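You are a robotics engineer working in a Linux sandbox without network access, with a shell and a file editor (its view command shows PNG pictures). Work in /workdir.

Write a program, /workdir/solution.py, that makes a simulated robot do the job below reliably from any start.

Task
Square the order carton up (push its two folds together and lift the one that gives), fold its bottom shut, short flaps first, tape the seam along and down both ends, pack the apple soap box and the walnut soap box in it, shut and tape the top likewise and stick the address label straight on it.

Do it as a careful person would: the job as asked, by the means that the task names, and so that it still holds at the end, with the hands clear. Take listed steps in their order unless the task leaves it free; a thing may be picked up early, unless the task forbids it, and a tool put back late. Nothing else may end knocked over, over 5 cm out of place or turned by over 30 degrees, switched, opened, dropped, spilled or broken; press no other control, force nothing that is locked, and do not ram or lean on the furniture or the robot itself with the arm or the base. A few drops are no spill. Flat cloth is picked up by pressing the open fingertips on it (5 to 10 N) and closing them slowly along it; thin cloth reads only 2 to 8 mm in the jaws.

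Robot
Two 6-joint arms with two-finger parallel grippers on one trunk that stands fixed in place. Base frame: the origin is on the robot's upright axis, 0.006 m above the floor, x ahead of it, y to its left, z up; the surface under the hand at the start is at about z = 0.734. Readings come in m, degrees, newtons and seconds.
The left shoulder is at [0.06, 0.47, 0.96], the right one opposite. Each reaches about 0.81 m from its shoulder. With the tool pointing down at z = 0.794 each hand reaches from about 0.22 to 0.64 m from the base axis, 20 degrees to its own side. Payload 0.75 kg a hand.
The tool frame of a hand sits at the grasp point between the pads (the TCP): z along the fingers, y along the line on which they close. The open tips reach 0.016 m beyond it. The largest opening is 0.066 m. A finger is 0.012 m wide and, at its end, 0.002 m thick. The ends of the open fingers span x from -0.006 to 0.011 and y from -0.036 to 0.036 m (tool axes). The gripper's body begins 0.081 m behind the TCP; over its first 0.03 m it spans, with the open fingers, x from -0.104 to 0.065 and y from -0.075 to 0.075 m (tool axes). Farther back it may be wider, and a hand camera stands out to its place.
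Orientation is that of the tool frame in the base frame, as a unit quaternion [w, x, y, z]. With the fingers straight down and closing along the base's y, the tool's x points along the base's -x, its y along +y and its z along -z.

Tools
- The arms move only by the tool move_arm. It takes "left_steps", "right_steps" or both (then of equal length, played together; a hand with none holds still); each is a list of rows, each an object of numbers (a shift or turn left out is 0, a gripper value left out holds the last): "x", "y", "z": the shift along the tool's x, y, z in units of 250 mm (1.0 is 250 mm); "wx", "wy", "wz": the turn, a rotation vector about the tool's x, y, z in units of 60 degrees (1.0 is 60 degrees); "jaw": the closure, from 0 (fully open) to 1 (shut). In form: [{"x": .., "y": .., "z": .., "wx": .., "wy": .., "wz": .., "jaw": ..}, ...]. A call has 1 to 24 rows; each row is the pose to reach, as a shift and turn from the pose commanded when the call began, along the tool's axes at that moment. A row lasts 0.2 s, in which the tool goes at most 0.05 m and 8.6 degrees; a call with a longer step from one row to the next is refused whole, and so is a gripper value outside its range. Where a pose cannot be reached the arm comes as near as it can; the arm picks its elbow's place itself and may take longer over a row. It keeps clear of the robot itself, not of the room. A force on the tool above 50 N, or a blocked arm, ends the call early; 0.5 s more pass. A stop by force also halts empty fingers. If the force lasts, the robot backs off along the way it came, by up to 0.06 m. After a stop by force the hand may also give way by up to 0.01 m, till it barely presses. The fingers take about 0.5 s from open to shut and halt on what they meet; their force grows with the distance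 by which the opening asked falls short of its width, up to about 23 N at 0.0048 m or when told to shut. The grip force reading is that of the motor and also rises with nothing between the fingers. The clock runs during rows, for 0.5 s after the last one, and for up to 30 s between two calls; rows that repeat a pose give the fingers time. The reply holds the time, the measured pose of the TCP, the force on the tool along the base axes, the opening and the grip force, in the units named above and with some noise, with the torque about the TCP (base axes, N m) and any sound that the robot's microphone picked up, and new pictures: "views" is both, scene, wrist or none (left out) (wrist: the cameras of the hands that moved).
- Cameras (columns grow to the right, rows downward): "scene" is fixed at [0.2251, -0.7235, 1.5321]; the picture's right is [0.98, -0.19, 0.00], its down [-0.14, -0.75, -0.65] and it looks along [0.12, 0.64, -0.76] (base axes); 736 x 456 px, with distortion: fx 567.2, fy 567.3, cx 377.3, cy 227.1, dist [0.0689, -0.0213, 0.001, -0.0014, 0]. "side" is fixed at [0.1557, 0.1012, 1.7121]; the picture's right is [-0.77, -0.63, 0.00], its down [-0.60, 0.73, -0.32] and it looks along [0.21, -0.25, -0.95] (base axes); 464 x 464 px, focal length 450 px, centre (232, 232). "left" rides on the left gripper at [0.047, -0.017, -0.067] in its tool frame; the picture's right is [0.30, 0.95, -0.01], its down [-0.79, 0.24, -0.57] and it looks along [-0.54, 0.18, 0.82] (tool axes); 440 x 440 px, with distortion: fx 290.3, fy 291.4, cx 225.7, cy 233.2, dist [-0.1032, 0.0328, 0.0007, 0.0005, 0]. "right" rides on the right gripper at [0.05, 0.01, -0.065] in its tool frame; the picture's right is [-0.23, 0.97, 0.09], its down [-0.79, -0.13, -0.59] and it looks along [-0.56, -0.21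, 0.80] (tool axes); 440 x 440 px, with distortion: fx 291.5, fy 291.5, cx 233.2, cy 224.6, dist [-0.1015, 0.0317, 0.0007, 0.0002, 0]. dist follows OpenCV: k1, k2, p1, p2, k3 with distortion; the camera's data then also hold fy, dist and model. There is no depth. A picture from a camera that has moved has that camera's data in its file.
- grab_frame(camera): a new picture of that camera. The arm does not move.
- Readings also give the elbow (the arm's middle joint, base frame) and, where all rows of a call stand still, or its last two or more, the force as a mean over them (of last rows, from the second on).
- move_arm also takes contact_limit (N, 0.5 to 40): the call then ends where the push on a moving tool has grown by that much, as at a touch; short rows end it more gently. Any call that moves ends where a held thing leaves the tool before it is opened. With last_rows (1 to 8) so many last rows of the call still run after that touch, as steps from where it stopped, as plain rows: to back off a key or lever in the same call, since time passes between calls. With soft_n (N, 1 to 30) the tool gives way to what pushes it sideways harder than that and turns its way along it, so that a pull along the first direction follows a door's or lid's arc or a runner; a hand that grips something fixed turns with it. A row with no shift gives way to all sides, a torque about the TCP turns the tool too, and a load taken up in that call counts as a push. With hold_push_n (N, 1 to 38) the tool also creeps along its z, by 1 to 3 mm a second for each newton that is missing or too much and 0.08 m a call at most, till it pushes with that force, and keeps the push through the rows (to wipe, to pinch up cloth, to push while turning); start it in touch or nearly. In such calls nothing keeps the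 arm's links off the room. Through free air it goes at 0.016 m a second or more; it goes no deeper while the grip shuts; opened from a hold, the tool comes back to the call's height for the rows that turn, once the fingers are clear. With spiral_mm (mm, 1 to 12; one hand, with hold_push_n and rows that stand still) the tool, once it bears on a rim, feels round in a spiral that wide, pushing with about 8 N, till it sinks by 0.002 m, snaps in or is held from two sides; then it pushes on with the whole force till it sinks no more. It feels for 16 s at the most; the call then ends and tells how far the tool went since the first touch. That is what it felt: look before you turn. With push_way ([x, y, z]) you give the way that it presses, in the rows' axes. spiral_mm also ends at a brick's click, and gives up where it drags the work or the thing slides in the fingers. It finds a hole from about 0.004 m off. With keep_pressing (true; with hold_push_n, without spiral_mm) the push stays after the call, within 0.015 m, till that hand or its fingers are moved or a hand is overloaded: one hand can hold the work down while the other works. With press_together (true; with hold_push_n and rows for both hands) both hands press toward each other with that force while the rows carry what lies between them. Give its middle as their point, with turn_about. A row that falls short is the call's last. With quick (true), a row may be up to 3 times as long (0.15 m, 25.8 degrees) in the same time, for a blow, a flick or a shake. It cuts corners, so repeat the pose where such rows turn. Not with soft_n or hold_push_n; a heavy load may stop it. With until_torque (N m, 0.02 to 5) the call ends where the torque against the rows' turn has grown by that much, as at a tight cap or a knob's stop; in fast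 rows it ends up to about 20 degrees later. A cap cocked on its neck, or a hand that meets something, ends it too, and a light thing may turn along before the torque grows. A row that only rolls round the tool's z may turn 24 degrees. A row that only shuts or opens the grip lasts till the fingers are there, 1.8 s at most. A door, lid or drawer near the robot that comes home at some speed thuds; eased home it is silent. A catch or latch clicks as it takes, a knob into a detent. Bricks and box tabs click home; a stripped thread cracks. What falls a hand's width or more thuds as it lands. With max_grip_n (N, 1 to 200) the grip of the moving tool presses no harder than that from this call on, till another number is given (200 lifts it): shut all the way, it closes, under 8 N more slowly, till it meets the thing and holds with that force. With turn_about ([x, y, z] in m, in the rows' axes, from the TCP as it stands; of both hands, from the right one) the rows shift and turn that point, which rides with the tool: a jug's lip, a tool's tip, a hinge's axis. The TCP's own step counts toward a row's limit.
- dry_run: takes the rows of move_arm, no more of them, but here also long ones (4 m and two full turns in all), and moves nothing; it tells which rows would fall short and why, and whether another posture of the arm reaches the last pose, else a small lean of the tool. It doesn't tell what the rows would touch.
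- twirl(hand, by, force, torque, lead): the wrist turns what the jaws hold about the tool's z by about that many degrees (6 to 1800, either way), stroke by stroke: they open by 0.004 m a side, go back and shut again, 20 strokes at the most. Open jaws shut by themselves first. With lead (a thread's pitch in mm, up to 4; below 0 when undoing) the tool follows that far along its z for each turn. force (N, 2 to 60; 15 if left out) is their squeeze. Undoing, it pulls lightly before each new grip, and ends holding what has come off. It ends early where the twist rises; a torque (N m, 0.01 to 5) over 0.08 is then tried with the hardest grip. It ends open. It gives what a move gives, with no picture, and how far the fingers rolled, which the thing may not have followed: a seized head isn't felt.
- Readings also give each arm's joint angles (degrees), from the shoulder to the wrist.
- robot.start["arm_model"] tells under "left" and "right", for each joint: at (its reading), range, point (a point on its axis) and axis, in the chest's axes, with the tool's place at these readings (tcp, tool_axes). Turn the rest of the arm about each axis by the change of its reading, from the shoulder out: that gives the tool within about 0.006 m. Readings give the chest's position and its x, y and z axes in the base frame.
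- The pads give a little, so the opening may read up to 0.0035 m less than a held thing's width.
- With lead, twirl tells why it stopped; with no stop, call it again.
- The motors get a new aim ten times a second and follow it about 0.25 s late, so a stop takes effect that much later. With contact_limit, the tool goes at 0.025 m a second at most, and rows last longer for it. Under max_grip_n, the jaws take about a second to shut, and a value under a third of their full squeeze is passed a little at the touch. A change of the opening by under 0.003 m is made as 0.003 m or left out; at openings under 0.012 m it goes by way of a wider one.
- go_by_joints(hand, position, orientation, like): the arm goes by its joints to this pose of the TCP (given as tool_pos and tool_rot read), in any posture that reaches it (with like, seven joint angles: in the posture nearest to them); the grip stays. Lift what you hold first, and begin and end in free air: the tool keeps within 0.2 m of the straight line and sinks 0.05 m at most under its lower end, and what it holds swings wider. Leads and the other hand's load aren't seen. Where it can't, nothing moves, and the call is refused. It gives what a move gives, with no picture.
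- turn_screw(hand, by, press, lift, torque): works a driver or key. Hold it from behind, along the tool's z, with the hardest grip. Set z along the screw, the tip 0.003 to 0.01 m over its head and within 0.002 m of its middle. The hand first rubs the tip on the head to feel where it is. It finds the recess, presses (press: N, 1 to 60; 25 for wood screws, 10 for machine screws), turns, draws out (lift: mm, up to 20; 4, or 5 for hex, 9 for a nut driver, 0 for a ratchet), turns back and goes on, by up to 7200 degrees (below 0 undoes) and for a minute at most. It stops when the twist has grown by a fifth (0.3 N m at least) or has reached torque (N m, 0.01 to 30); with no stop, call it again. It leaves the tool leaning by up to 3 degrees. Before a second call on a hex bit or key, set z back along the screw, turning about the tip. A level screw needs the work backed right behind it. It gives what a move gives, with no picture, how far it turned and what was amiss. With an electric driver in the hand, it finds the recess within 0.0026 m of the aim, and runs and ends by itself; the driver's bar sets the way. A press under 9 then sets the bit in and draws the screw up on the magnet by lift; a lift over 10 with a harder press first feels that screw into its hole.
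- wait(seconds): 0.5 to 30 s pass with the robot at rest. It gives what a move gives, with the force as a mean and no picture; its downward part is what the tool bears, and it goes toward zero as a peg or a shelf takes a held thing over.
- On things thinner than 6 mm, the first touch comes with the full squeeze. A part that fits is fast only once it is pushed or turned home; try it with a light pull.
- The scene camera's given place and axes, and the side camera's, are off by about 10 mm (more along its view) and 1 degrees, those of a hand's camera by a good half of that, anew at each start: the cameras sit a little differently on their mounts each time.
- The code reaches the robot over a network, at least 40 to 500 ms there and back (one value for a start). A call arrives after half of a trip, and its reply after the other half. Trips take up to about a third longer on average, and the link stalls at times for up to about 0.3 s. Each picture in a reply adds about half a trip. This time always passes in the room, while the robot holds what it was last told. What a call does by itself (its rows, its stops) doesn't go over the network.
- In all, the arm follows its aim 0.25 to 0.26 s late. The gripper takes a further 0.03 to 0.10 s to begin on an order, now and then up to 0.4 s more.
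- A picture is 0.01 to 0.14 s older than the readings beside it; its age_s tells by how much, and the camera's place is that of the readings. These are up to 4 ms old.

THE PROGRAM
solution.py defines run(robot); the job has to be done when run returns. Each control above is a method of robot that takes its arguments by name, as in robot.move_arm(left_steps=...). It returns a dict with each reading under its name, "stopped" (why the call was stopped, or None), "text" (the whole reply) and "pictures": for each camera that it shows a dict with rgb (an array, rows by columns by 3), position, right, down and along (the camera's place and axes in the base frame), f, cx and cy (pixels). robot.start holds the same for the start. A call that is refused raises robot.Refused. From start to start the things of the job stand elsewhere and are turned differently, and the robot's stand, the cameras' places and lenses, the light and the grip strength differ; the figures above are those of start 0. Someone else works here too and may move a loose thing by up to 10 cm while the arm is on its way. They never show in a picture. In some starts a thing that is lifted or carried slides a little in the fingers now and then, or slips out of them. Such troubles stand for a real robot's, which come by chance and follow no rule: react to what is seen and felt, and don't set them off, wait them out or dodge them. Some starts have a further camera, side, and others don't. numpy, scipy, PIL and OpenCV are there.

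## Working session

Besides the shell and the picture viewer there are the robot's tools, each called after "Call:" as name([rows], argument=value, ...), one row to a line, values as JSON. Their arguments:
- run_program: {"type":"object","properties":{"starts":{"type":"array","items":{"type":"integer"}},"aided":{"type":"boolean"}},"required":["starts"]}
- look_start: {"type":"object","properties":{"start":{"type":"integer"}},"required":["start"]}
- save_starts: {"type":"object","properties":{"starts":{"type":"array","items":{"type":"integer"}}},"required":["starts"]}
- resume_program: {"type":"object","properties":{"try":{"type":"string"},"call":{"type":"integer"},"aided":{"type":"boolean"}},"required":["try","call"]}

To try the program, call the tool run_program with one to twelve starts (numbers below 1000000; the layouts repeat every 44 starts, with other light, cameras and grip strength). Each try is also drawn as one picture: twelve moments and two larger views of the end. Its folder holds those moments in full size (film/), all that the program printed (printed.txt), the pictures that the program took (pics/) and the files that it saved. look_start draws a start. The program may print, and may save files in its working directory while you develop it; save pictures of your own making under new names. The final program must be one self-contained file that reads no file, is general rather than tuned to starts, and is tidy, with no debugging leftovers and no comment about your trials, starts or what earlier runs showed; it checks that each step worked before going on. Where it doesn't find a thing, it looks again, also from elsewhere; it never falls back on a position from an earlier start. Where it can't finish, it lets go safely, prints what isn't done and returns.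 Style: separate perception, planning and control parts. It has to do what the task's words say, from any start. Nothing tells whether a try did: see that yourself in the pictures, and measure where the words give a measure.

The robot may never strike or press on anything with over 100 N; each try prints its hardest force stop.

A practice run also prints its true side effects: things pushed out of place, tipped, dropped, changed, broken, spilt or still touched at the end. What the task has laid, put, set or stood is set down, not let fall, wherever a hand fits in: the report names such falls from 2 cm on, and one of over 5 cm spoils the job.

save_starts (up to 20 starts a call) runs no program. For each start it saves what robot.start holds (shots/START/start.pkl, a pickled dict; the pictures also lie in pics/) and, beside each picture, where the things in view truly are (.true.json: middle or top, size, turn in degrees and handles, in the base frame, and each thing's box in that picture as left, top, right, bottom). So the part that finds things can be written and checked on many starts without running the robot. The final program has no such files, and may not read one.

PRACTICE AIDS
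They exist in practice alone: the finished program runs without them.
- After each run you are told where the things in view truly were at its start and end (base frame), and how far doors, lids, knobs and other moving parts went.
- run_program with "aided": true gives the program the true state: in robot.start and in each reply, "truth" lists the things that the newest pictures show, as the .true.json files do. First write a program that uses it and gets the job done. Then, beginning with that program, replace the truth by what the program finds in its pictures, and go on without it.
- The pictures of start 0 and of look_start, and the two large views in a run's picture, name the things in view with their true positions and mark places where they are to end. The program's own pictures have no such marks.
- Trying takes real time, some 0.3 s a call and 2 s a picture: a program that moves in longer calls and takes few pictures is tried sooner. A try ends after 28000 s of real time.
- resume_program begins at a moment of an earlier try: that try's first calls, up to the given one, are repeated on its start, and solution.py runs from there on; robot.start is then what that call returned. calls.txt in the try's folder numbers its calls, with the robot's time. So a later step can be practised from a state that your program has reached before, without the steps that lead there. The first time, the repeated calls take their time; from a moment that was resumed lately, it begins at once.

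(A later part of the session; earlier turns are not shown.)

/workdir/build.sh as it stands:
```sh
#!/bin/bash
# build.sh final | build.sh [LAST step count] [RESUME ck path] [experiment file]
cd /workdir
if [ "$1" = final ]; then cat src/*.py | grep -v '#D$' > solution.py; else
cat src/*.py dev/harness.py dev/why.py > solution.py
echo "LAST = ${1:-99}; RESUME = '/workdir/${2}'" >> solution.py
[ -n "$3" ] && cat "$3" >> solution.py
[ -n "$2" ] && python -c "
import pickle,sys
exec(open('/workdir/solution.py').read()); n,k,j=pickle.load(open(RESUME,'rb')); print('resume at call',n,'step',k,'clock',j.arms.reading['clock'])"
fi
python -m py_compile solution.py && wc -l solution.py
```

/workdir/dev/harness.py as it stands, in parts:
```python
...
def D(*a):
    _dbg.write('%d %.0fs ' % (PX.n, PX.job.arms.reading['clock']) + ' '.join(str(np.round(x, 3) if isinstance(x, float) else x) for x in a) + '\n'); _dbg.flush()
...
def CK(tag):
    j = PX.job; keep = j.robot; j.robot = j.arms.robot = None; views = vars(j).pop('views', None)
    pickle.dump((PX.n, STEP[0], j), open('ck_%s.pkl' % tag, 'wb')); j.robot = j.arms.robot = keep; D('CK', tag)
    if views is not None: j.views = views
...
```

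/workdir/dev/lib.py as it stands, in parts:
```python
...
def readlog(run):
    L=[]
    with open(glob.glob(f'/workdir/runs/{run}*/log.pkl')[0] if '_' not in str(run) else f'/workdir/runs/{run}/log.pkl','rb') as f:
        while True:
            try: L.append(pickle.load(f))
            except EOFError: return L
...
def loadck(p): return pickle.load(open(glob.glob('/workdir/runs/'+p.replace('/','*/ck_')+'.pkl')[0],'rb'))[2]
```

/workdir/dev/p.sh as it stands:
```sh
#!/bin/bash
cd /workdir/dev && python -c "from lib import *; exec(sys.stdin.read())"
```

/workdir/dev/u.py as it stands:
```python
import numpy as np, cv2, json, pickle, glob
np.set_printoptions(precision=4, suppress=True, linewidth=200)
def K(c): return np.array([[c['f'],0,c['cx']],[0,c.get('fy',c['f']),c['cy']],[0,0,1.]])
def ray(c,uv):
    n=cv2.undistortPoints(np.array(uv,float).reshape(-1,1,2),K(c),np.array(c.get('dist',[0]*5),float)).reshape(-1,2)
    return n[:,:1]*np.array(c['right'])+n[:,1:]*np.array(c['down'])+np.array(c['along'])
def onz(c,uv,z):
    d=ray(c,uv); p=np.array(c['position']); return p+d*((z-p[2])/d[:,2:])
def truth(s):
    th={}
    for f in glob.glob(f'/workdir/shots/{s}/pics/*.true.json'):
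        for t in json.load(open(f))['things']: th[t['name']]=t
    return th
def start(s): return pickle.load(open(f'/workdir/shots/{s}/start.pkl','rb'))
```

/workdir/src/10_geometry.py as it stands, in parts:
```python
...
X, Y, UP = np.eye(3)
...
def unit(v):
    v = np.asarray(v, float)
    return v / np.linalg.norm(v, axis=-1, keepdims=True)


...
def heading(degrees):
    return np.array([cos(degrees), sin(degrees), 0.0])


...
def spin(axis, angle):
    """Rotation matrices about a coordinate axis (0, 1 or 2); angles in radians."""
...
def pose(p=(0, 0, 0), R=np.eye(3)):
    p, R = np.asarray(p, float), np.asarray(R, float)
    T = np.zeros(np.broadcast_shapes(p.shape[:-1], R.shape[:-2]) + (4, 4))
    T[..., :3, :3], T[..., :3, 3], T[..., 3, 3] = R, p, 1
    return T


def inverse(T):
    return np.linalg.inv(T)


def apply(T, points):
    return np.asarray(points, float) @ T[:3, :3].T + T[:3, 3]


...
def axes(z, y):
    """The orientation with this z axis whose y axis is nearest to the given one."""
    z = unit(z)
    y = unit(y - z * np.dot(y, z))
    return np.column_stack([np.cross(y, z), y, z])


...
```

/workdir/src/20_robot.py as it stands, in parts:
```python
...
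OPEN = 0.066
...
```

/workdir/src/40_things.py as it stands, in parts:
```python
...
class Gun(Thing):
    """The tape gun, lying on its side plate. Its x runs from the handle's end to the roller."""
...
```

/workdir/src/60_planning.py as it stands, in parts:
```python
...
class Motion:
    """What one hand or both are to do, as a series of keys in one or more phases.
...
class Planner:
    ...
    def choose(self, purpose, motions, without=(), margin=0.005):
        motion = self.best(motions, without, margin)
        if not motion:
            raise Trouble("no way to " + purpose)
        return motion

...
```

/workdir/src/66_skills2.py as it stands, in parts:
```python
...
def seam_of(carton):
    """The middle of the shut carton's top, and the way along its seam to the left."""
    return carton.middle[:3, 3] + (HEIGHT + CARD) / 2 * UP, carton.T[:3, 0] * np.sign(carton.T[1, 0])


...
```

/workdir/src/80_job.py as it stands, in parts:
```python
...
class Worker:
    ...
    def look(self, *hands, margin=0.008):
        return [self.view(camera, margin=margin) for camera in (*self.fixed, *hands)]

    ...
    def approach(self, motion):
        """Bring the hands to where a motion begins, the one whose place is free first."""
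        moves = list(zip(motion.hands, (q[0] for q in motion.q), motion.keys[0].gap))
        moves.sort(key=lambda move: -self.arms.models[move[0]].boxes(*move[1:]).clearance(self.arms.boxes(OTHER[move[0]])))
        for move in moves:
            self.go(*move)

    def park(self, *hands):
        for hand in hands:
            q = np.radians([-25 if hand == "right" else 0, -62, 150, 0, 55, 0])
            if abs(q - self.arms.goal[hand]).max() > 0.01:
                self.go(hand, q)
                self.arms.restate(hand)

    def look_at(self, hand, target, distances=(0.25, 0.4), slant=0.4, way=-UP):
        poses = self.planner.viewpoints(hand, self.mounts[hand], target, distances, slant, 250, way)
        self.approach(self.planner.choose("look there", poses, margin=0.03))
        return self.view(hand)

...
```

```bash
cd /workdir && cat src/70_control.py src/80_job.py dev/harness.py; cat /tmp/x2.py
```

```text
# ======================================================================================
# Control
# ======================================================================================

ROW_NAMES, ROW_UNITS = ("x", "y", "z", "wx", "wy", "wz"), np.repeat([0.25, np.pi / 3], 3)


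class Slipped(Trouble):
    """What a hand held has left it."""


class Arms:
    """Moves the arms along planned paths, making up for the friction and softness of their joints."""

    def __init__(self, robot, models):
        self.robot, self.reading, self.models = robot, robot.start, models
        self.aim = {hand: self.read_pose(hand) for hand in HANDS}  # the pose last commanded
        self.goal = {hand: self.joints(hand) for hand in HANDS}  # the posture that it should bring about
        self.gap = dict.fromkeys(HANDS, OPEN)
        self.force = dict.fromkeys(HANDS, np.zeros(3))
        self.load = dict.fromkeys(HANDS, Boxes())  # what is carried, in the tool's frame, from its heavy middle to its working end
        self.weight = dict.fromkeys(HANDS, 0.0)
        self.sense = dict.fromkeys(HANDS, np.zeros(6))  # which way each joint last moved
        self.trim = dict.fromkeys(HANDS, np.zeros((2, 6)))  # the lag beyond the model's, for either sense
        self.heard = []

    def read_pose(self, hand):
        return pose(self.reading[hand + "_tool_pos"], Rotation.from_quat(np.roll(self.reading[hand + "_tool_rot"], -1)).as_matrix())

    def joints(self, hand):
        return np.radians(np.delete(self.reading[hand + "_joint angles"], 2))

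    def opening(self, hand):
        return self.reading[hand + "_finger_gap"]

    def give(self, hand, q, force):
        """How far the joints give when the hand bears its load and pushes with this force."""
        if not len(self.load[hand].half):
            return self.models[hand].give(q, force)
        middle, end = self.load[hand].T[[0, -1], :3, 3]
        return self.models[hand].give(q, self.weight[hand] * UP, middle) + self.models[hand].give(q, force, end)

    def posture(self, hand):
        """The joint readings, less what the joints give unseen under load."""
        return self.joints(hand) - FLEX * self.give(hand, self.joints(hand), self.force[hand])

    def pose(self, hand):
        """Where the tool truly is."""
        return self.models[hand].forward(self.posture(hand))

    def target(self, hand):
        """Where the tool is meant to be."""
        return self.models[hand].forward(self.goal[hand])

    def spread(self):
        """How much farther apart the hands are than they are meant to be."""
        return np.subtract(*(np.linalg.norm((T("left") - T("right"))[:3, 3]) for T in (self.pose, self.target)))

    def boxes(self, hand):
        return self.models[hand].boxes(self.joints(hand), self.opening(hand), load=self.load[hand])

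    def free(self, hand):
        return not len(self.load[hand].half) and not self.force[hand].any()

    def restate(self, hand):
        """Command the aim outright, so that the rows that follow count from a known pose."""
        T = self.aim[hand]
        try:
            self.reading = self.robot.go_by_joints(hand=hand, position=T[:3, 3].tolist(), like=list(self.reading[hand + "_joint angles"]),
                                                   orientation=np.roll(Rotation.from_matrix(T[:3, :3]).as_quat(), 1).tolist())
        except self.robot.Refused:
            pass

    def command(self, hand, q, force, sense):
        """The pose to command so that the arm takes the posture q while the fingertips push with the force."""
        model = self.models[hand]
        trim = (self.trim[hand] * (1 + np.outer([-1, 1], sense))).sum(0) / 2
        q = np.clip(q + (1 + FLEX) * self.give(hand, q, force) - model.lag(q, sense) - trim, *(LIMITS + [0.01, -0.01]).T)
        return Arm(hand).forward(np.maximum(q, [-9, -9, 0.36, -9, -9, -9]))

    def follow(self, tracks, **options):
        """Play a track of (posture, opening, force) for each of the given hands."""
        hands, rows = list(tracks), []
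        last = [(self.aim[hand], self.goal[hand], self.sense[hand]) for hand in hands]
        for states in zip(*tracks.values()):
            senses = [np.clip(sense + (q - goal) / 0.003, -1, 1) for (q, _, _), (_, goal, sense) in zip(states, last)]
            aims = np.array([self.command(hand, q, force, sense) for hand, (q, _, force), sense in zip(hands, states, senses)])
            rows.append((aims, states, senses))
            last = [(aim, q, sense) for aim, (q, _, _), sense in zip(aims, states, senses)]
        while rows:
            before = [np.array([self.aim[hand] for hand in hands])] + [row[0] for row in rows]
            rows = [(aims, *row[1:]) for start, row in zip(before, rows) for aims in steps(start, row[0], 0.049, 8.5)]
            rows = rows[self.send(hands, rows[:24], **options):]

    def send(self, hands, rows, **call):
        """One call of move_arm; gives how many of the rows were played."""
        for k, hand in enumerate(hands):
            moves = twist(inverse(self.aim[hand]) @ np.array([aims[k] for aims, _, _ in rows])) / ROW_UNITS
            call[hand + "_steps"] = [dict(zip(ROW_NAMES, move), jaw=float(np.clip(1 - states[k][1] / OPEN, 0, 1)))
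                                     for move, (_, states, _) in zip(moves.tolist(), rows)]
        self.reading = self.robot.move_arm(**call)
        self.heard.append(str(self.reading.get("heard", "")))
        stopped, where = self.reading["stopped"], re.search(r"stopped in row (\d+)", self.reading["text"])
        played = min(max(int(where.group(1)), 1), len(rows)) if stopped and where else len(rows)
        for hand, aim, state, sense in zip(hands, *rows[played - 1]):
            self.aim[hand], self.sense[hand] = self.read_pose(hand) if stopped else aim, sense
            self.goal[hand], self.gap[hand], self.force[hand] = state
        if stopped and ("left the tool" not in stopped or any(len(self.load[hand].half) for hand in hands)):
            for hand in hands:
                self.goal[hand], self.force[hand] = self.joints(hand), np.zeros(3)
            raise (Slipped if "left the tool" in stopped else Trouble)(stopped)
        return played - bool(stopped)

    def travel(self, hand, path, gap, speed=1.0):
        """Go along a path in joint space, starting and ending softly."""
        T = Arm(hand).forward(path)
        work = np.maximum(effort(T[:-1], T[1:], 0.044, 7.7), np.degrees(abs(np.diff(path, axis=0))).max(1) / 12) / speed
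        count = int(work.sum()) + 3
        pace = np.minimum(np.minimum(np.arange(count) + 1, count - np.arange(count)), 3)
        marks = np.cumsum(pace) / pace.sum() * work.sum()
        rows = np.transpose([np.interp(marks, np.r_[0, np.cumsum(work)], joint) for joint in path.T])
        self.trim[hand] = self.trim[hand] * (count < 5)
        self.follow({hand: [(q, gap if 2 * k >= count - 3 else self.gap[hand], np.zeros(3)) for k, q in enumerate(rows)]})

    def play(self, motion, *phases, back=False):
        """Play a motion, or some phases of it, from where the hands are."""
        tracks = {hand: [] for hand in motion.hands}
        T, force, gap = (np.array([now(hand) for hand in motion.hands]) for now in (self.target, self.force.get, self.gap.get))
        for key in motion.keys[::-1 if back else 1]:
            if key.phase in phases or not phases:
                way = steps(T, key.T, key.step, key.turn, key.rows)
                for part, poses in zip(np.arange(1, len(way) + 1) / len(way), way):
                    for hand, at, push, opening in zip(motion.hands, poses, force + part * (key.force - force), gap + part * (key.gap - gap)):
                        model = self.models[hand]
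                        q = model.backward(at, (self.goal[hand] + model.offsets)[4] < 0)
                        if headroom(q) < -3:
                            raise Trouble(f"the {hand} arm doesn't reach")
                        tracks[hand].append((q, opening, push))
                T, force, gap = key.T, key.force, key.gap
        self.follow(tracks)

    def here(self, hands, **how):
        """A motion that begins where the hands are."""
        hands = (hands,) if isinstance(hands, str) else hands
        return Motion(hands, *([now(hand) for hand in hands] for now in (self.target, self.gap.get)), force=[self.force[hand] for hand in hands], **how)

    def true_up(self, hands, tolerance=0.0012):
        """In free air: correct the command till the joints read as they should."""
        for _ in range(3):
            astray = [hand for hand in hands if effort(self.pose(hand), self.target(hand), tolerance, 1) > 1]
            for hand in astray:
                off, sense = self.posture(hand) - self.goal[hand], self.sense[hand]
                self.trim[hand] = self.trim[hand] + off * np.clip(1 + 0.6 * np.outer([-1, 1], sense), 0, 1)
                self.sense[hand] = np.where(abs(off) > 0.002, -np.sign(off), sense)
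            if astray:
                self.follow({hand: [(self.goal[hand], self.gap[hand], self.force[hand])] for hand in astray})

    def start(self, motion):
        """From close by, come exactly to where a motion begins."""
        self.play(Motion(motion.hands, motion.keys[0].T, motion.keys[0].gap))
        self.true_up(motion.hands)

    def grip(self, hand, force=200):
        """Shut the fingers; gives the opening at which they halt."""
        self.follow({hand: [(self.goal[hand], 0.0, self.force[hand])] * 6}, max_grip_n=force)
        return self.opening(hand)

    def carry(self, hand, load, weight):
        self.load[hand], self.weight[hand] = load, weight

    def release(self, hand, gap=OPEN):
        self.load[hand] = Boxes()
        self.follow({hand: [(self.goal[hand], gap, self.force[hand])] * 3}, max_grip_n=200)

    def wait(self, seconds):
        self.reading = self.robot.wait(seconds=seconds)


# ======================================================================================
# The job
# ======================================================================================

TABLE_GUESS = 0.737
SEARCHES = {  # where on the table to search: the thing at the middle of that area, its half size, turns and step
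    "carton": (LyingCarton(0.39, -0.13, -90, TABLE_GUESS), (0.22, 0.3), (42, 3.5), 0.012),
    "leaflet": (Leaflet(0.75, -0.15, -90, TABLE_GUESS), (0.2, 0.4), (40, 4), 0.012),
    "feeder": (Feeder(0.5, 0.15, -90, TABLE_GUESS), (0.27, 0.4), (64, 8), 0.009),
    "gun": (Gun(0.46, -0.55, 10, TABLE_GUESS), (0.22, 0.22), (77, 7), 0.009),
    **{name: (Soap(0.45, 0.1, 0, TABLE_GUESS).changed(tint=tint), (0.3, 0.45), (84, 12), 0.007) for name, tint in Soap.tints.items()}}


class Worker:
    """Looking and reaching, as all steps of the job use them."""

    def __init__(self, robot):
        self.robot, self.things, self.views = robot, {}, []
        self.calibration = Calibration(robot.start["pictures"])
        self.fixed = [name for name in self.calibration.cameras if name not in HANDS]
        self.arms = Arms(robot, self.calibration.arms)
        self.planner = Planner(self.arms, self.things)
        self.mounts = {hand: inverse(self.arms.read_pose(hand)) @ self.view(hand, robot.start).given for hand in HANDS}

    def view(self, camera, reply=None, margin=0.008):
        picture = (reply or self.robot.grab_frame(camera=camera))["pictures"][camera]
        joints, gaps = ({hand: read(hand) for hand in HANDS} for read in (self.arms.joints, self.arms.opening))
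        return self.calibration.prepare(View(camera, picture, joints, gaps), margin)

    def look(self, *hands, margin=0.008):
        return [self.view(camera, margin=margin) for camera in (*self.fixed, *hands)]

    def go(self, hand, q, gap=None):
        gap = self.arms.gap[hand] if gap is None else gap
        if abs(q - self.arms.goal[hand]).max() > 0.002 or gap != self.arms.gap[hand]:
            path = self.planner.route(hand, q, max(gap, self.arms.gap[hand]))
            self.arms.travel(hand, path, gap, 0.6 if len(self.arms.load[hand].half) else 1.0)

    def approach(self, motion):
        """Bring the hands to where a motion begins, the one whose place is free first."""
        moves = list(zip(motion.hands, (q[0] for q in motion.q), motion.keys[0].gap))
        moves.sort(key=lambda move: -self.arms.models[move[0]].boxes(*move[1:]).clearance(self.arms.boxes(OTHER[move[0]])))
        for move in moves:
            self.go(*move)

    def park(self, *hands):
        for hand in hands:
            q = np.radians([-25 if hand == "right" else 0, -62, 150, 0, 55, 0])
            if abs(q - self.arms.goal[hand]).max() > 0.01:
                self.go(hand, q)
                self.arms.restate(hand)

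    def look_at(self, hand, target, distances=(0.25, 0.4), slant=0.4, way=-UP):
        poses = self.planner.viewpoints(hand, self.mounts[hand], target, distances, slant, 250, way)
        self.approach(self.planner.choose("look there", poses, margin=0.03))
        return self.view(hand)

    def search(self, name, views):
        thing, half, turns, step = SEARCHES[name]
        table = self.things["carton"].table if self.things else TABLE_GUESS
        return locate(turned(thing.changed(table=table), *turns), views, half, step, 5)

    def track(self, name, *hands, **expected):
        """Find a thing where it is expected, else round about, else from other places. Gives it as it is now."""
        thing = self.things[name] = self.things[name].changed(**expected)
        views = self.look(*hands)
        for attempt in range(5):
            found = follow(thing, views, wide=attempt > 0)
            CMP(name, found, views)  #D
            if convincing(found, views):
                self.things[name], self.views = found, views
                return found
            if attempt:
                free = [hand for hand in HANDS if self.arms.free(hand)]
                if not free:
                    break
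                hand = min(free, key=lambda hand: np.linalg.norm(Arm(hand).shoulder - thing.place))
                self.park(*set(free) - {hand})
                views = [self.look_at(hand, thing.solids().corners().mean((0, 1)), (0.3, 0.45))] + self.look()
        raise Trouble(f"the {name} is not to be seen")

    def reach(self, purpose, name, make, without=None, **choices):
        """Choose a motion on a thing and go to its start. Look again from there, and follow the thing if it has moved."""
        for _ in range(4):
            before = self.things[name]
            motion = self.planner.choose(purpose, self.planner.options(name, before, make, **choices), [name] if without is None else without)
            D(purpose, {k: v for k, v in motion.choice.items() if np.isscalar(v) or k == 'styles'}, motion.cost)  #D
            self.approach(motion)
            if apart(before, self.track(name, *filter(self.arms.free, motion.hands))) < 0.01:
                motion = next(alternatives(make, self.things[name], **{key: [value] for key, value in motion.choice.items()}))
                self.arms.start(motion)
                return motion
        raise Trouble(f"the {name} doesn't stay where it is")

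    def calibration_views(self, hand, carton, count=7):
        """Pictures of the flat carton from postures that differ as much as they can."""
        postures = np.zeros((0, 6))
        for farthest, slant in ((0.45, 0.6), (0.55, 0.8), (0.62, 0.9), (0.7, 0.9)):
            if len(postures) < 30:
                poses = self.planner.viewpoints(hand, self.mounts[hand], carton.middle[:3, 3], (farthest - 0.17, farthest), slant, 400)
                q = np.reshape([motion.q[0][0] for motion in self.planner.feasible(poses, margin=0.05)], (-1, 6))
                postures = np.vstack([postures, q[(headroom(q) > 10) & (abs(q[:, 3]) < 1.7) & (abs(q[:, 4]) > 0.25)]])
        chosen = [postures[0]]
        for _ in range(count):
            chosen.append(postures[np.linalg.norm((postures[:, None] - chosen) * [2, 2, 2, 1, 1.5, 0.6], axis=2).min(1).argmax()])
        views = []
        for q in sorted(chosen[1:], key=lambda q: q[5]):
            self.go(hand, q)
            views.append(self.view(hand, margin=0.025))
        self.park(hand)
        return views

    def calibrate(self):
        """Find the errors of the arms' and cameras' readings, and the table's height, from the flat carton."""
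        first = self.search("carton", [self.view(self.fixed[0], self.robot.start, 0.025)])
        self.things.update(carton=first, unexplored=Unexplored(0, 0, 0, TABLE_GUESS))
        for hand in HANDS:
            self.arms.restate(hand)
        self.park(*HANDS)
        for _ in range(3):
            views = self.look(margin=0.025)
            finds = [refine(first, views[:1])] + [self.search("carton", [view]) for view in views]
            carton = max(finds, key=lambda find: max(evidence(find, [view]) for view in views) * resemblance(find, views))
            for hand in HANDS:
                views += self.calibration_views(hand, carton)
            carton = self.calibration.rough(carton, views)
            for view in views:
                self.calibration.prepare(view)
            carton, = self.calibration.improve([carton], views, (3, 2, 1.5, 1, 1))
            CMP("carton", carton, views)  #D
            if sum(agreement(carton, [view])[0] < 0.45 for view in views) < 2:
                self.things["carton"] = carton
                return views
            self.calibration.adopt(0 * self.calibration.x)
        raise Trouble("the flat carton is not to be found")

    def survey(self):
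        """Find all the things and the table's edge, and refine the calibration on them."""
        earlier = self.calibrate()
        views, missing, table = self.look(), list(SEARCHES)[1:], self.things["carton"].table
        for scatter in (0, 0.1, 0.1):
            for hand, spots in (("left", ((0.42, 0.28), (0.42, 0.05))), ("right", ((0.46, -0.53),))):
                spots = self.planner.random.uniform(-scatter, scatter, 2) + spots
                views += [self.look_at(hand, np.array([x, y, table]), (0.4, 0.48), 0.25) for x, y in spots]
                self.park(hand)
            for name in list(missing):
                thing = self.search(name, views)
                CMP(name, thing, views)  #D
                if convincing(thing, views):
                    self.things[name] = thing
                    missing.remove(name)
            if not missing:
                break
        if set(missing) - {"leaflet"}:
            raise Trouble("not to be found: " + ", ".join(missing))
        del self.things["unexplored"]
        things = self.calibration.improve(list(self.things.values()), earlier + views, (3, 2, 1.5, 1))
        self.things.update(zip(list(self.things), things))
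        self.planner.table_edge = table_edge(things, earlier + views)
        D("edge", self.planner.table_edge[:2, [0, 3]].ravel())  #D


# ---- dev harness ----
import pickle, sys, types, traceback, time, glob, os
np.set_printoptions(precision=3, suppress=True, linewidth=200)
_m = types.ModuleType('sol'); sys.modules['sol'] = _m
for _k, _v in list(globals().items()):
    if isinstance(_v, type) and _v.__module__ == Worker.__module__ or _k == 'Worker': setattr(_m, _k, _v)
for _v in list(vars(_m).values()):
    if isinstance(_v, type): _v.__module__ = 'sol'
class Proxy:
    def __init__(s, r): s.r = r; s.start = r.start; s.Refused = r.Refused; s.n = 0; s.truth = {}; s.fresh = set(); s.note(r.start); s.job = None; s.log = open('log.pkl', 'wb'); s.nv = 0
    def note(s, r):
        for t in r.get('truth') or []: n = t['name'].replace('order carton ', ''); s.truth[n] = t; s.fresh.add(n)
    def __getattr__(s, name):
        def call(**k):
            s.n += 1; r = getattr(s.r, name)(**k)
            if name != 'grab_frame': s.fresh = set()
            s.note(r); a = s.job.arms
            if name == 'grab_frame':
                c = k['camera']; pic = dict(r['pictures'][c]); pic['rgb'] = cv2.imencode('.png', pic['rgb'], [cv2.IMWRITE_PNG_COMPRESSION, 1])[1]
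                e = dict(n=s.n, cam=c, pic=pic, truth=r.get('truth'), read={k: v for k, v in a.reading.items() if k not in ('pictures', 'text', 'truth')}, force=dict(a.force), things={n: (type(t).__name__, vars(t)) for n, t in s.job.things.items()}, cal=s.job.calibration.x, cams=s.job.calibration.cameras)
            else:
                e = dict(n=s.n, call=name, read={k: v for k, v in r.items() if k not in ('pictures', 'truth')}, hands=[h for h in HANDS if h + '_steps' in k])
                if r.get('stopped') or r.get('heard'): D('!', r.get('stopped') or '', r.get('heard') or '')
            pickle.dump(e, s.log); s.log.flush()
            return r
        return call
_dbg = None
def D(*a):
    _dbg.write('%d %.0fs ' % (PX.n, PX.job.arms.reading['clock']) + ' '.join(str(np.round(x, 3) if isinstance(x, float) else x) for x in a) + '\n'); _dbg.flush()
def TR(tag=''):
    T = PX.truth; S = sorted(PX.fresh)
    D('  >>', tag, ' '.join(''.join(w[0] for w in n.replace('back', 'K').split()) + '=%.0f' % T[n]['now'] for n in S if abs(T[n].get('now', 0)) > 2 and n not in ('back wall', 'right wall')), *[(n[:8], T[n]['centre'], T[n].get('yaw'), T[n].get('tilt')) for n in SHOW if n in S])
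def ST(*hands):
    a = PX.job.arms
    for h in hands or HANDS: D('  ', h[0], a.pose(h)[:3, 3], 'err', ((a.pose(h) - a.target(h))[:3, 3] * 1e3).round(), '%.0fdeg' % effort(a.pose(h), a.target(h), 9, 1), 'F', a.reading[h + '_wrist_force'], 'gap', a.opening(h))
def DRAW(tag, views, *things):
    ims = []
    for v in views:
        im = v.rgb.copy(); im[~v.clear, 2] = im[~v.clear, 2] // 2 + 70; P = np.vstack([t.outline().points[v.sees(t.outline(), t.solids())] for t in things]); u = v.project(P)
        lo, hi = np.clip(u.min(0) - 25, 0, v.size - 60).astype(int), np.clip(u.max(0) + 25, 60, v.size).astype(int); sc = 500 / (hi - lo).max()
        im = cv2.warpAffine(im, np.array([[sc, 0, -sc * lo[0]], [0, sc, -sc * lo[1]]]), (500, 500), flags=cv2.INTER_CUBIC)
        for p in (u - lo) * sc:
            if abs(p).max() < 3000: cv2.circle(im, tuple((p * 8).astype(int)), 7, (0, 255, 0), -1, cv2.LINE_AA, 3)
        cv2.putText(im, '%d %s' % (PX.n, tag), (3, 15), 0, .5, (255, 255, 255)); ims.append(im)
    cv2.imwrite('d%03d_%s.jpg' % (PX.n, tag), np.hstack(ims)[:, :, ::-1])
TRUE = {'carton': 'order carton', 'feeder': 'label feeder', 'gun': 'red tape gun', 'apple': 'apple soap box', 'walnut': 'walnut soap box'}
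def CMP(name, t, views):
    g = PX.truth.get(TRUE.get(name)); o = ''
    if g and (TRUE[name] in PX.fresh or name == 'feeder'):
        C = t.solids().T[[0, 2], :3, 3] if name == 'carton' else [t.place + UP * g['size'][2] / 2]
        o = ('err', min(((c - g['centre']) * 1e3 for c in C), key=np.linalg.norm).round(), '%.1f' % wrap(t.yaw - g['yaw'], 180))
    D('  see', name, {k: round(float(v), 3 if k in 'xytable' else 1) for k, v in vars(t).items() if np.isscalar(v)}, 'agr', [(round(float(a), 2), int(n)) for a, n in (agreement(t, [v]) for v in views)], 'res %.2f' % resemblance(t, views), *o); DRAW(name, views, t)
def CK(tag):
    j = PX.job; keep = j.robot; j.robot = j.arms.robot = None; views = vars(j).pop('views', None)
    pickle.dump((PX.n, STEP[0], j), open('ck_%s.pkl' % tag, 'wb')); j.robot = j.arms.robot = keep; D('CK', tag)
    if views is not None: j.views = views
SHOW = ['order carton']; STEP = [0]
def run(robot):
    global PX, _dbg
    PX = Proxy(robot); _dbg = open('dbg.txt', 'w'); first = 0; t0 = time.process_time()
    if robot.start['clock'] > 0:
        PX.n, first, job = pickle.load(open(RESUME, 'rb')); job.robot = job.arms.robot = PX
        assert abs(job.arms.reading['clock'] - robot.start['clock']) < 40, (job.arms.reading['clock'], robot.start['clock'])
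        if 'left_tool_pos' in robot.start: job.arms.reading = robot.start
    else: job = Job(PX)
    PX.job = job; STEP[0] = first
    try:
        for k, (words, step) in list(enumerate(job.steps()))[first:LAST]:
            STEP[0] = k; D('=====', k, words); step(); STEP[0] = k + 1; CK(str(k + 1))
        if 'experiment' in globals(): experiment(job)
    except Exception as e:
        D(traceback.format_exc()); print('FAILED in step', STEP[0], repr(e)[:150])
    print('clock %.0f calls %d cpu %.0f' % (job.arms.reading['clock'], PX.n, time.process_time() - t0))
def STEPWISE(job, motion, *phases, every=1, cams=('scene',)):
    keys = [k for k in motion.keys if k.phase in phases or not phases]
    for i in range(0, len(keys), every):
        m = copy.copy(motion); m.keys = keys[i:i + every]; job.arms.play(m); ST(*motion.hands); [job.view(c) for c in cams]; TR()
def side_look(job,hand,target,out):
    P=job.planner; ms=[]
    for _ in range(600):
        s=unit(-out-UP*P.random.uniform(.4,1.6)+P.random.normal(0,.4,3)*[1,1,0]); cam=pose(target-s*P.random.uniform(.17,.27),axes(s,heading(P.random.uniform(0,360))))
        ms.append(Motion(hand,cam@pose(R=spin(0,-.15))@inverse(job.mounts[hand]),OPEN,cost=4*(1+s@out)))
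    job.approach(P.choose('look',ms,margin=.025)); job.look(hand)
def experiment(job):
    A=job.arms; P=job.planner; c=job.things['carton']
    t=taping(c,job.grip,90,28); A.play(t,3,4)
    A.play(A.here('left').to(force=0,rows=3).by(.04*UP)); job.park('left')
    m=taking_gun(job.home,42); m.keys=m.keys[::-1]; P.postures(m); job.approach(m); A.true_up(['right']); A.play(m,1); ST('right'); job.look(); TR()
    A.release('right',.05); A.play(m,0); job.things['gun']=job.home; job.track('gun','right'); TR()
    job.track('carton'); c=job.things['carton']; top,a=seam_of(c)
    side_look(job,'left',top+.11*a-.02*UP,a); job.park('left'); side_look(job,'right',top-.11*a-.02*UP,-a); job.look_at('right',top,(.2,.25),.1); job.park('right'); CK('taped')
    g=Carton(.39,-.06,110,c.table).changed(below=90)
    m=job.reach('flip','carton',handling,styles=HANDLING_STYLES,turn=[180,-180],goal=[g],height=[.15,.21])
    A.play(m,0); ST(); A.play(m,1); STEPWISE(job,m,2,every=5); A.play(m,3)
    job.things['carton']=g; job.track('carton',*HANDS); TR(); CK('flipped')
```

```bash
cd /workdir && cat src/65_skills.py | head -60; cat dev/s.sh dev/s.py dev/g.sh; ls runs/062_start3 | head -40
```

```text
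# ======================================================================================
# Planning: the motions of the job
# ======================================================================================

def tool_at(point, R, aside=0.0):
    """The tool's pose when the point lies at its fingertips, so far aside along its y."""
    return pose(point - R @ [0, aside, TIP], R)


def leaning(toward, degrees):
    """The direction of fingers that point down while the hand leans this way."""
    return -UP * cos(degrees) - toward * sin(degrees)


def toward_shoulder(hand, point):
    return level(Arm(hand).shoulder - point)


def backed(T, distance):
    return T @ pose(-distance * UP)


def soap_grasp(soap, hand, side, lean, tilt):
    """Across the soap's width; the hand leans toward its shoulder, along the soap and a little across it."""
    along, across = (axis * np.sign(axis @ toward_shoulder(hand, soap.place)) for axis in soap.T[:3, :2].T)
    return pose(soap.place + 0.021 * UP, axes(leaning(along, lean) - across * sin(tilt), side * across))


def moving_soap(soap, hand, side, lean, tilt, goal, height):
    """Phases: down to the soap; over to the goal; up again."""
    grasp = soap_grasp(soap, hand, side, lean, tilt)
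    there = goal.T @ inverse(soap.T) @ grasp
    motion = Motion(hand, shifted(grasp, 0.06 * UP), OPEN, soap.solids(), cost=goal.cost + 0.005 * lean + 0.04 * tilt + 5 * height)
    motion.to(grasp, step=0.012).then().by(height * UP, gap=0, step=0.012, carry=True)
    motion.to(shifted(there, height * UP), carry=True).to(there, step=0.008, carry=True)
    return motion.then().by(0.06 * UP, gap=OPEN)


def nudging(gun, lean, roll, way):
    """The open fingertips push the tape gun along the table by its roll."""
    ahead = unit(way)
    touch = tool_at(apply(gun.T, Gun.roll) - 0.05 * ahead, axes(leaning(-ahead, lean), roll * np.cross(ahead, UP)))
    motion = Motion("right", shifted(touch, 0.06 * UP - 0.03 * ahead), OPEN, gun.solids(), cost=20 * np.linalg.norm(way) - 0.01 * lean)
    motion.by(-0.06 * UP).to(touch, step=0.008).to(force=4 * ahead, rows=2).by(way, step=0.008, carry=True)
    return motion.by(-0.02 * ahead, force=0).by(0.06 * UP)


def sliding(carton, along, lean, roll, goal):
    """A pad of each hand takes a fold of the flat carton, and they slide it to the goal."""
    outward = np.outer([-1, 1], carton.T[:3, 0])
    folds = apply(carton.T, [(-LENGTH / 2, along, 0.003), (LENGTH / 2 + WIDTH, along, 0.005)])
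    touch = [tool_at(fold, axes(leaning(out, degrees), side * out), side * OPEN / 2)
             for fold, out, degrees, side in zip(folds, outward, (lean, 15), (roll, -1))]
    motion = Motion(HANDS, shifted(touch, 0.008 * outward + 0.05 * UP), OPEN, carton.solids(), cost=4 * abs(along) + 0.01 * lean)
    motion.by(-0.05 * UP, step=0.01).to(touch, force=-5 * outward, rows=5)
    motion.to(goal.T @ inverse(carton.T) @ touch, step=0.008, turn=2, carry=True)
    return motion.by(0.008 * outward, force=0, rows=3).by(0.05 * UP)

#!/bin/bash
cd /workdir/dev && python s.py "$@"
# s.py RUN cams a b cols size [radius] [x y z]: crops of logged views round the carton -> pics/m.png
from lib import *
a=sys.argv; run=a[1] if a[1]!='-' else sorted(glob.glob('/workdir/runs/*'))[-1].split('/')[-1]; cols,size=int(a[5]),int(a[6]); rad=float(a[7]) if len(a)>7 else .25; ims=[]
for e in readlog(run):
    if e.get('cam') in a[2].split(',') and int(a[3])<=e['n']<=int(a[4]):
        im=cv2.imdecode(e['pic']['rgb'],1); p=e['pic']
        if e['cam'] in HANDS: im=cv2.resize(im,(size,size),interpolation=cv2.INTER_AREA)
        else:
            c=np.array(a[8:11],float) if len(a)>8 else np.array([e['things']['carton'][1]['x'],e['things']['carton'][1]['y'],.87])
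            d=c-p['position']; z=d@p['along']; u=np.array([d@p['right'],d@p['down']])/z*p['f']+[p['cx'],p['cy']]; r=rad/z*p['f']; sc=size/2/r
            im=cv2.warpAffine(im,np.array([[sc,0,-sc*(u[0]-r)],[0,sc,-sc*(u[1]-r)]]),(size,size),flags=cv2.INTER_CUBIC)
        cv2.putText(im,'%d'%e['n'],(3,15),0,.5,(255,255,255)); ims.append(im)
grid(ims,cols); print(len(ims))
#!/bin/bash
# g.sh RUN|- [regex] [width] : compact dbg.txt
r=$1; [ "$r" = - ] && d=$(ls -d /workdir/runs/* | tail -1) || d=$(ls -d /workdir/runs/${r}* | tail -1)
grep -E "${2:-.}" $d/dbg.txt | grep -v '>>  *$' | sed -E "s/'table': [0-9.]+,? ?//; s/'(cost|below|taped)': [-0-9.]+,? ?//g; s/'(x|y|yaw|flap[0-3])': //g; s/np.(float|int)64//g; s/['{},]//g; s/ +/ /g" | cut -c1-${3:-170}
calls.txt
ck_11.pkl
ck_long10.pkl
d647_carton.jpg
d660_carton.jpg
d666_gun.jpg
d681_held.jpg
d685_carton.jpg
d691_carton.jpg
d722_gun.jpg
d726_carton.jpg
dbg.txt
film
film.png
log.pkl
pics
printed.txt
solution.py
```

```bash
cd /workdir && cat > /tmp/side.py <<'EOF'
def side_look(job,hand,target,out,d=(.17,.27),el=(.4,1.6)):
    P=job.planner; ms=[]
    for _ in range(600):
        s=unit(-out-UP*P.random.uniform(*el)+P.random.normal(0,.4,3)*[1,1,0]); cam=pose(target-s*P.random.uniform(*d),axes(s,heading(P.random.uniform(0,360))))
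        ms.append(Motion(hand,cam@pose(R=spin(0,-.15))@inverse(job.mounts[hand]),OPEN,cost=4*(1+s@out)))
    job.approach(P.choose('look',ms,margin=.025)); job.look(hand)
EOF
cat /tmp/side.py > /tmp/x1.py; cat >> /tmp/x1.py <<'EOF'
def experiment(job):
    A=job.arms; P=job.planner; c=job.things['carton']; top,a=seam_of(c); f=job.things['feeder']
    side_look(job,'left',top+.11*a-.02*UP,a); 
    job.look_at('left',apply(f.T,(0,-.04,.075)),(.16,.2),.1)
    job.park('left'); side_look(job,'right',top-.11*a-.02*UP,-a); job.look_at('right',top,(.2,.25),.1)
    job.look_at('right',apply(job.things['gun'].T,Gun.roller),(.16,.2),.1); job.park('right'); CK('seen')
    for n,t in PX.truth.items():
        if 'label' in n or 'tape' in n: D(t)
EOF
./build.sh 11 runs/062_start3/ck_11.pkl /tmp/x1.py
```

```text
resume at call 726 step 11 clock 976.4
2279 solution.py
```

Call:
resume_program(try="062_start3", call=726, aided=true)

```text
start 3: the program ran to its end; ended at 1016 s after 20 calls; force stops 0; side effects: none; picture: runs/063_start3/film.png
truly, at the start (base frame, m): order carton middle [0.403, -0.085, 0.739], turned -82.0 degrees; apple soap box middle [0.366, 0.352, 0.752], turned -157.0 degrees; order carton inside top [0.359, -0.091, 0.816], turned -82.0 degrees; walnut soap box middle [0.364, 0.217, 0.752], turned 119.0 degrees; address label middle [0.533, 0.14, 0.813], turned -75.0 degrees; order carton left bottom flap middle [0.314, -0.062, 0.746], turned to 0.0 degrees (shut 90.0, open 0.0); order carton left wall middle [0.398, -0.05, 0.746], turned to 2.0 degrees (shut 90.0, open 0.0); order carton front bottom flap middle [0.316, -0.098, 0.739], turned to 0.0 degrees (shut 90.0, open 0.0); order carton left top flap middle [0.482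, -0.038, 0.746], turned to 0.0 degrees (shut 90.0, open 0.0); order carton front top flap middle [0.491, -0.072, 0.739], turned to 0.0 degrees (shut 90.0, open 0.0); order carton back bottom flap middle [0.337, -0.246, 0.748], turned to 0.0 degrees (shut 90.0, open 0.0); order carton back wall middle [0.425, -0.233, 0.748], turned to 178.0 degrees (shut 90.0, open 0.0); label feeder middle [0.558, 0.146, 0.775], turned -75.0 degrees; order carton right bottom flap middle [0.346, -0.28, 0.742], turned to -0.0 degrees (shut 90.0, open 0.0); order carton right wall middle [0.43, -0.268, 0.742], turned to 2.0 degrees (shut 90.0, open 0.0); order carton back top flap middle [0.513, -0.22, 0.748], turned to 0.0 degrees (shut 90.0, open 0.0)
truly, at the end (base frame, m): order carton middle [0.468, -0.035, 0.79], turned -41.0 degrees; address label middle [0.533, 0.14, 0.813], turned -75.0 degrees; red tape gun middle [0.524, -0.51, 0.766], turned 10.0 degrees
truly, parts that move: order carton left bottom flap turns from 90 (shut) to 0 (open) degrees: 0 at the start, 0 to 89.8 on the way, 89.7 at the end; order carton left wall turns from 90 (shut) to 0 (open) degrees: 2 at the start, 2 to 87.5 on the way, 87.5 at the end; order carton front bottom flap turns from 90 (shut) to 0 (open) degrees: 0 at the start, 0 to 90.1 on the way, 90 at the end; order carton left top flap turns from 90 (shut) to 0 (open) degrees: 0 at the start, 0 to 92.8 on the way, 92.7 at the end; order carton front top flap turns from 90 (shut) to 0 (open) degrees: 0 at the start, 0 to 90.4 on the way, 90.4 at the end; order carton back bottom flap turns from 90 (shut) to 0 (open) degrees: 0 at the start, 0 to 90.1 on the way, 90 at the end; order carton back wall turns from 90 (shut) to 0 (open)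 degrees: 178 at the start, 92.5 to 178 on the way, 92.5 at the end; order carton right bottom flap turns from 90 (shut) to 0 (open) degrees: -0 at the start, -0 to 89.8 on the way, 89.7 at the end
clock 1016 calls 746 cpu 1
```

```bash
cd /workdir && dev/g.sh - . 400; dev/s.sh - left,right 0 9999 3 560
```

```text
746 1016s CK seen
746 1016s name: address label centre: [0.533 0.14 0.813] size: [0.076 0.114 0.0] -75.0 tilt: 0 foot_top_z: [0.812 0.813]
746 1016s name: red tape gun centre: [0.524 -0.51 0.766] size: [0.307 0.125 0.058] 10.0 tilt: 0 foot_top_z: [0.737 0.795] handles: [[0.435 -0.543 0.766]]
746 1016s name: label feeder centre: [0.558 0.146 0.775] size: [0.12 0.118 0.075] -75.0 tilt: 0 foot_top_z: [0.737 0.812]
5
```

View /workdir/pics/m.png

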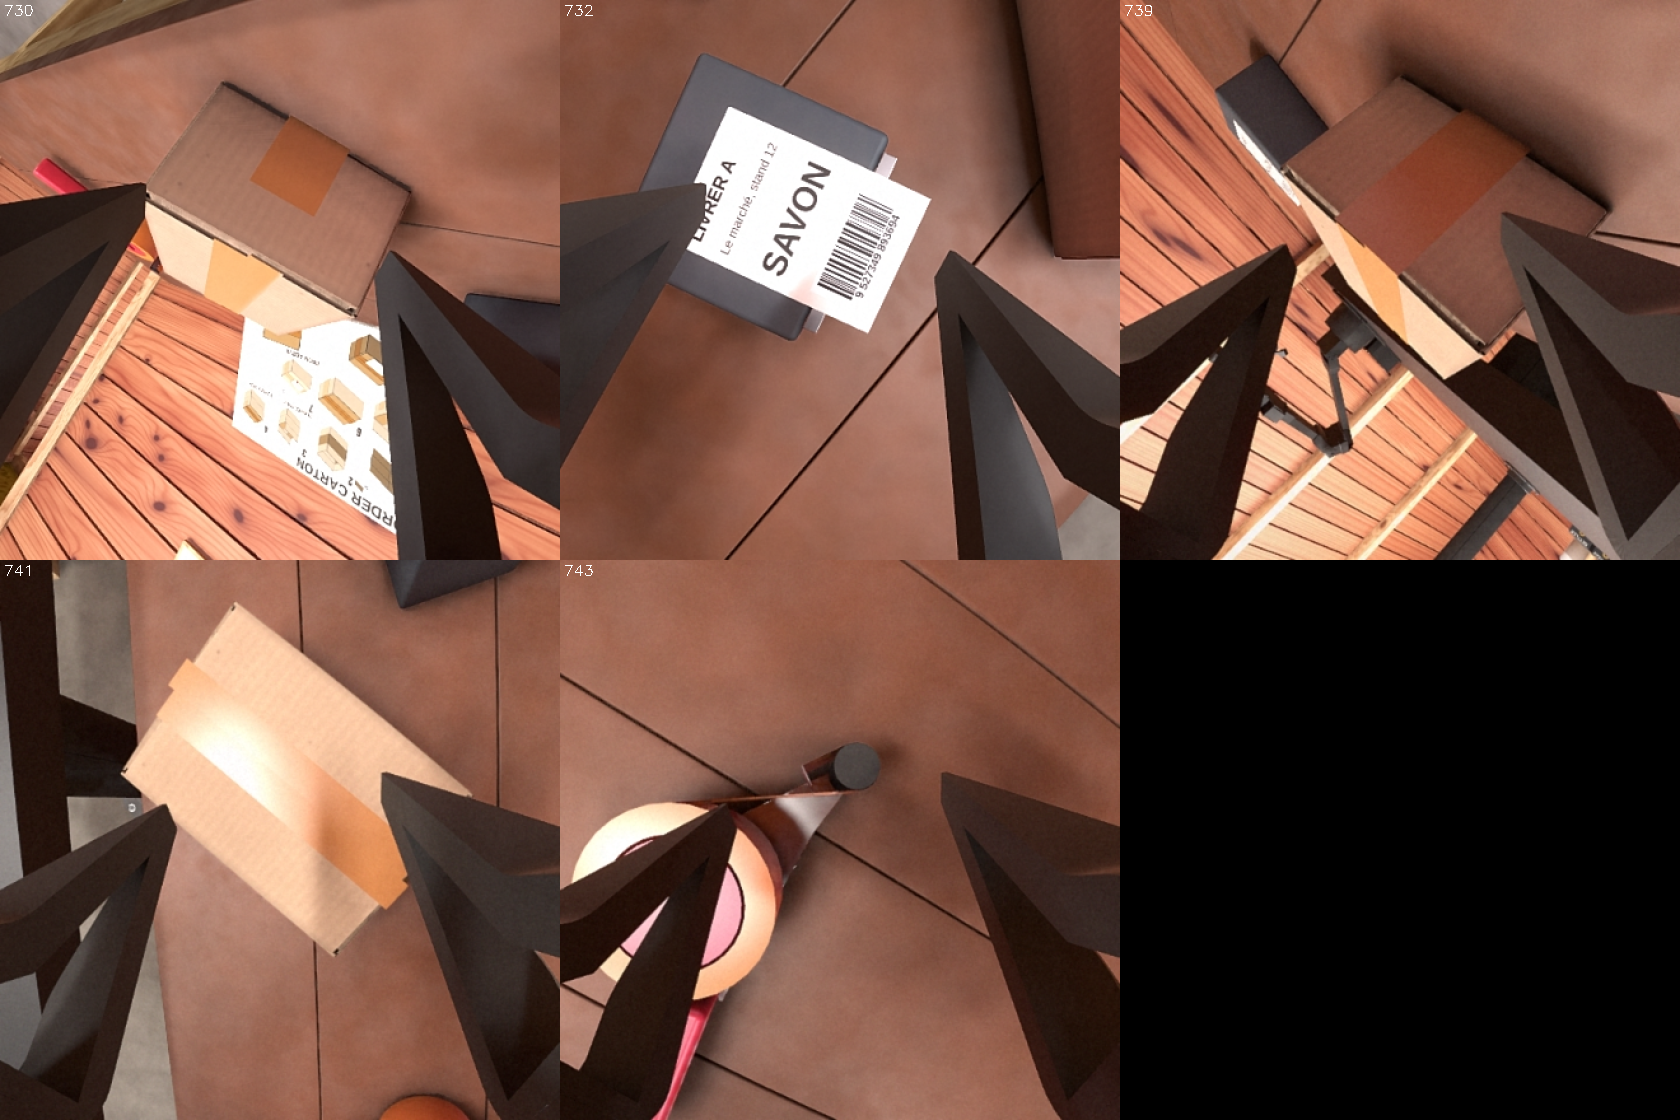

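```bash
cd /workdir && cat dev/lib.py | head -60; dev/p.sh <<'EOF'
n,k,job=loadck('062/11') if 0 else (0,0,None)
for e in readlog('062_start3'):
    if 'call' in e and 692<=e['n']<=712:
        r=e['read']; print(e['n'],e['call'],e['hands'],r['clock'],r['right_tool_pos'],r['right_wrist_force'],r.get('heard'))
        if e['n'] in (693,705): print(r['text'][-500:])
EOF
```

```text
import os; os.environ["OMP_NUM_THREADS"]=os.environ["OPENBLAS_NUM_THREADS"]="1"
import sys,glob; sys.path.insert(0,'/workdir/dev')
import pickle,json,time
from u import truth,start
for f in sorted(glob.glob('/workdir/src/*.py')): exec(compile(open(f).read(),f,'exec'))
np.set_printoptions(precision=4, suppress=True, linewidth=220)
def out(n,im): cv2.imwrite('/workdir/pics/'+n+'.png',im[:,:,::-1])
def mkview(cam,pic,rd): return View(cam,pic,{h:np.radians(np.delete(rd[h+'_joint angles'],2)) for h in HANDS},{h:rd[h+'_finger_gap'] for h in HANDS})
def dots(v,*sets,sc=2):
    im=cv2.resize(v.rgb,None,fx=sc,fy=sc,interpolation=cv2.INTER_CUBIC); m=cv2.resize((~v.clear).astype(np.uint8),im.shape[1::-1],interpolation=cv2.INTER_NEAREST)>0; im[m,2]=im[m,2]//2+90
    for P,col in zip(sets,((0,255,0),(0,128,255),(255,255,0))):
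        for u in v.project(P):
            if abs(u).max()<3000: cv2.circle(im,tuple((((u+.5)*sc-.5)*8).astype(int)),9,col,-1,cv2.LINE_AA,3)
    return im
def grid(ims,cols,n='m'):
    h=max(i.shape[0] for i in ims); w=max(i.shape[1] for i in ims); W=np.zeros((h*((len(ims)+cols-1)//cols),w*cols,3),np.uint8)
    for k,i in enumerate(ims): W[h*(k//cols):h*(k//cols)+i.shape[0],w*(k%cols):w*(k%cols)+i.shape[1]]=i
    out(n,W)
def readlog(run):
    L=[]
    with open(glob.glob(f'/workdir/runs/{run}*/log.pkl')[0] if '_' not in str(run) else f'/workdir/runs/{run}/log.pkl','rb') as f:
        while True:
            try: L.append(pickle.load(f))
            except EOFError: return L
def logview(e,x=None):
    cal=Calibration(e['cams']); cal.adopt(e['cal'] if x is None else x); v=mkview(e['cam'],dict(e['pic'],rgb=cv2.imdecode(e['pic']['rgb'],1)),e['read']); v.n=e['n']
    v.truth={t['name'].replace('order carton ',''):t for t in e['truth'] or []}; v.cal=cal; v.things={}; v.force=e['force']
    for n,(c,d) in e['things'].items(): t=v.things[n]=object.__new__(globals()[c]); vars(t).update(d)
    return cal.prepare(v)
def logviews(run,a=0,b=9999): return [logview(e) for e in readlog(run) if 'cam' in e and a<=e['n']<=b]
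def over(v,*things,size=400,pad=25):
    im=v.rgb.copy(); im[~v.clear,2]=im[~v.clear,2]//2+70; P=np.vstack([t.outline().points[v.sees(t.outline(),t.solids())] for t in things]); u=v.project(P)
    lo,hi=np.clip(u.min(0)-pad,0,v.size-60).astype(int),np.clip(u.max(0)+pad,60,v.size).astype(int); sc=size/(hi-lo).max()
    im=cv2.warpAffine(im,np.array([[sc,0,-sc*lo[0]],[0,sc,-sc*lo[1]]]),(size,size),flags=cv2.INTER_CUBIC)
    for p in (u-lo)*sc:
        if abs(p).max()<3000: cv2.circle(im,tuple((p*8).astype(int)),7,(0,255,0),-1,cv2.LINE_AA,3)
    return im
import types; sys.modules['sol']=sys.modules[__name__]
exec(open('/workdir/dev/why.py').read())
def D(*a): print(*a)
def loadck(p): return pickle.load(open(glob.glob('/workdir/runs/'+p.replace('/','*/ck_')+'.pkl')[0],'rb'))[2]
692 move_arm ['right'] 902.3 [0.5577, -0.2108, 0.9643] [-7.5, -1.2, -3.9] None
693 move_arm ['right'] 907.7 [0.5135, -0.1641, 1.0297] [5.8, 2.7, -3.3] rip, snap, rip, rip
35, -0.1641, 1.0297]
right_tool_rot: [0.346, -0.357, 0.843, 0.206]
right_wrist_force: [5.8, 2.7, -3.3]
right_ft_torque: [0.15, 0.05, -0.09]
right_finger_gap: 0.022
right_gripper_force: 33.0
right_joint angles: [27.1, 12.2, 0.0, 92.5, 34.2, 36.1, -39.7]
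right_elbow: [0.1681, -0.415, 1.2409]
right joints allow a turn about the tool's z of: [210.0, -130.0]
chest position: [-0.0003, 0.0001, 0.96]
chest axes: [[1.0, 0.0, 0.0003], [0.0, 1.0, -0.0001], [-0.0003, 0.0001, 1.0]]
heard: rip, snap, rip, rip
694 move_arm ['right'] 911.9 [0.4389, -0.1113, 1.0385] [5.8, 2.9, 8.7] rip, rip, rip
698 move_arm ['left'] 914.4 [0.4389, -0.1113, 1.0387] [5.0, 2.0, 8.0] None
699 move_arm ['left'] 918.4 [0.4388, -0.1113, 1.0387] [5.5, 2.0, 8.1] None
700 move_arm ['left'] 919.1 [0.4388, -0.1113, 1.0386] [4.5, 2.4, 8.4] None
701 move_arm ['left'] 919.9 [0.4388, -0.1113, 1.0386] [5.4, 2.6, 8.2] None
702 move_arm ['left'] 920.7 [0.4388, -0.1113, 1.0386] [4.8, 2.2, 7.7] None
703 move_arm ['left'] 923.1 [0.4386, -0.1111, 1.0385] [5.0, 3.3, 8.5] None
704 move_arm ['right'] 928.5 [0.3074, 0.0107, 1.0103] [0.3, -6.2, 11.7] rip, rip
705 move_arm ['right'] 933.8 [0.2291, 0.0819, 0.9569] [-0.8, 0.9, 0.9] rip, rip, snap
ool_pos: [0.2291, 0.0819, 0.9569]
right_tool_rot: [0.537, -0.51, 0.597, -0.308]
right_wrist_force: [-0.8, 0.9, 0.9]
right_ft_torque: [-0.1, -0.06, -0.19]
right_finger_gap: 0.0226
right_gripper_force: 33.3
right_joint angles: [92.4, 43.0, 0.0, 73.7, -81.4, 76.6, 44.4]
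right_elbow: [0.0501, -0.222, 1.1391]
right joints allow a turn about the tool's z of: [130.0, -220.0]
chest position: [-0.0003, 0.0, 0.96]
chest axes: [[1.0, 0.0, 0.0002], [0.0, 1.0, 0.0], [-0.0002, 0.0, 1.0]]
heard: rip, rip, snap
706 move_arm ['right'] 939.2 [0.2796, 0.048, 0.9913] [2.0, -5.9, 10.1] rip, rip, rip
707 move_arm ['right'] 941.0 [0.2473, 0.057, 1.0255] [1.3, 1.7, -8.7] rip
708 move_arm ['left'] 943.0 [0.2475, 0.0571, 1.0265] [0.3, 1.2, -8.4] None
709 move_arm ['left'] 947.0 [0.2472, 0.0572, 1.0266] [0.9, 1.4, -9.1] None
710 go_by_joints [] 947.8 [0.2472, 0.0572, 1.0266] [1.5, 1.4, -8.7] None
711 move_arm ['right'] 953.2 [0.3097, -0.0081, 1.2063] [-0.7, 0.5, -0.3] snap
712 move_arm ['right'] 958.6 [0.5403, -0.3646, 0.9259] [0.7, -1.5, -1.4] None
```

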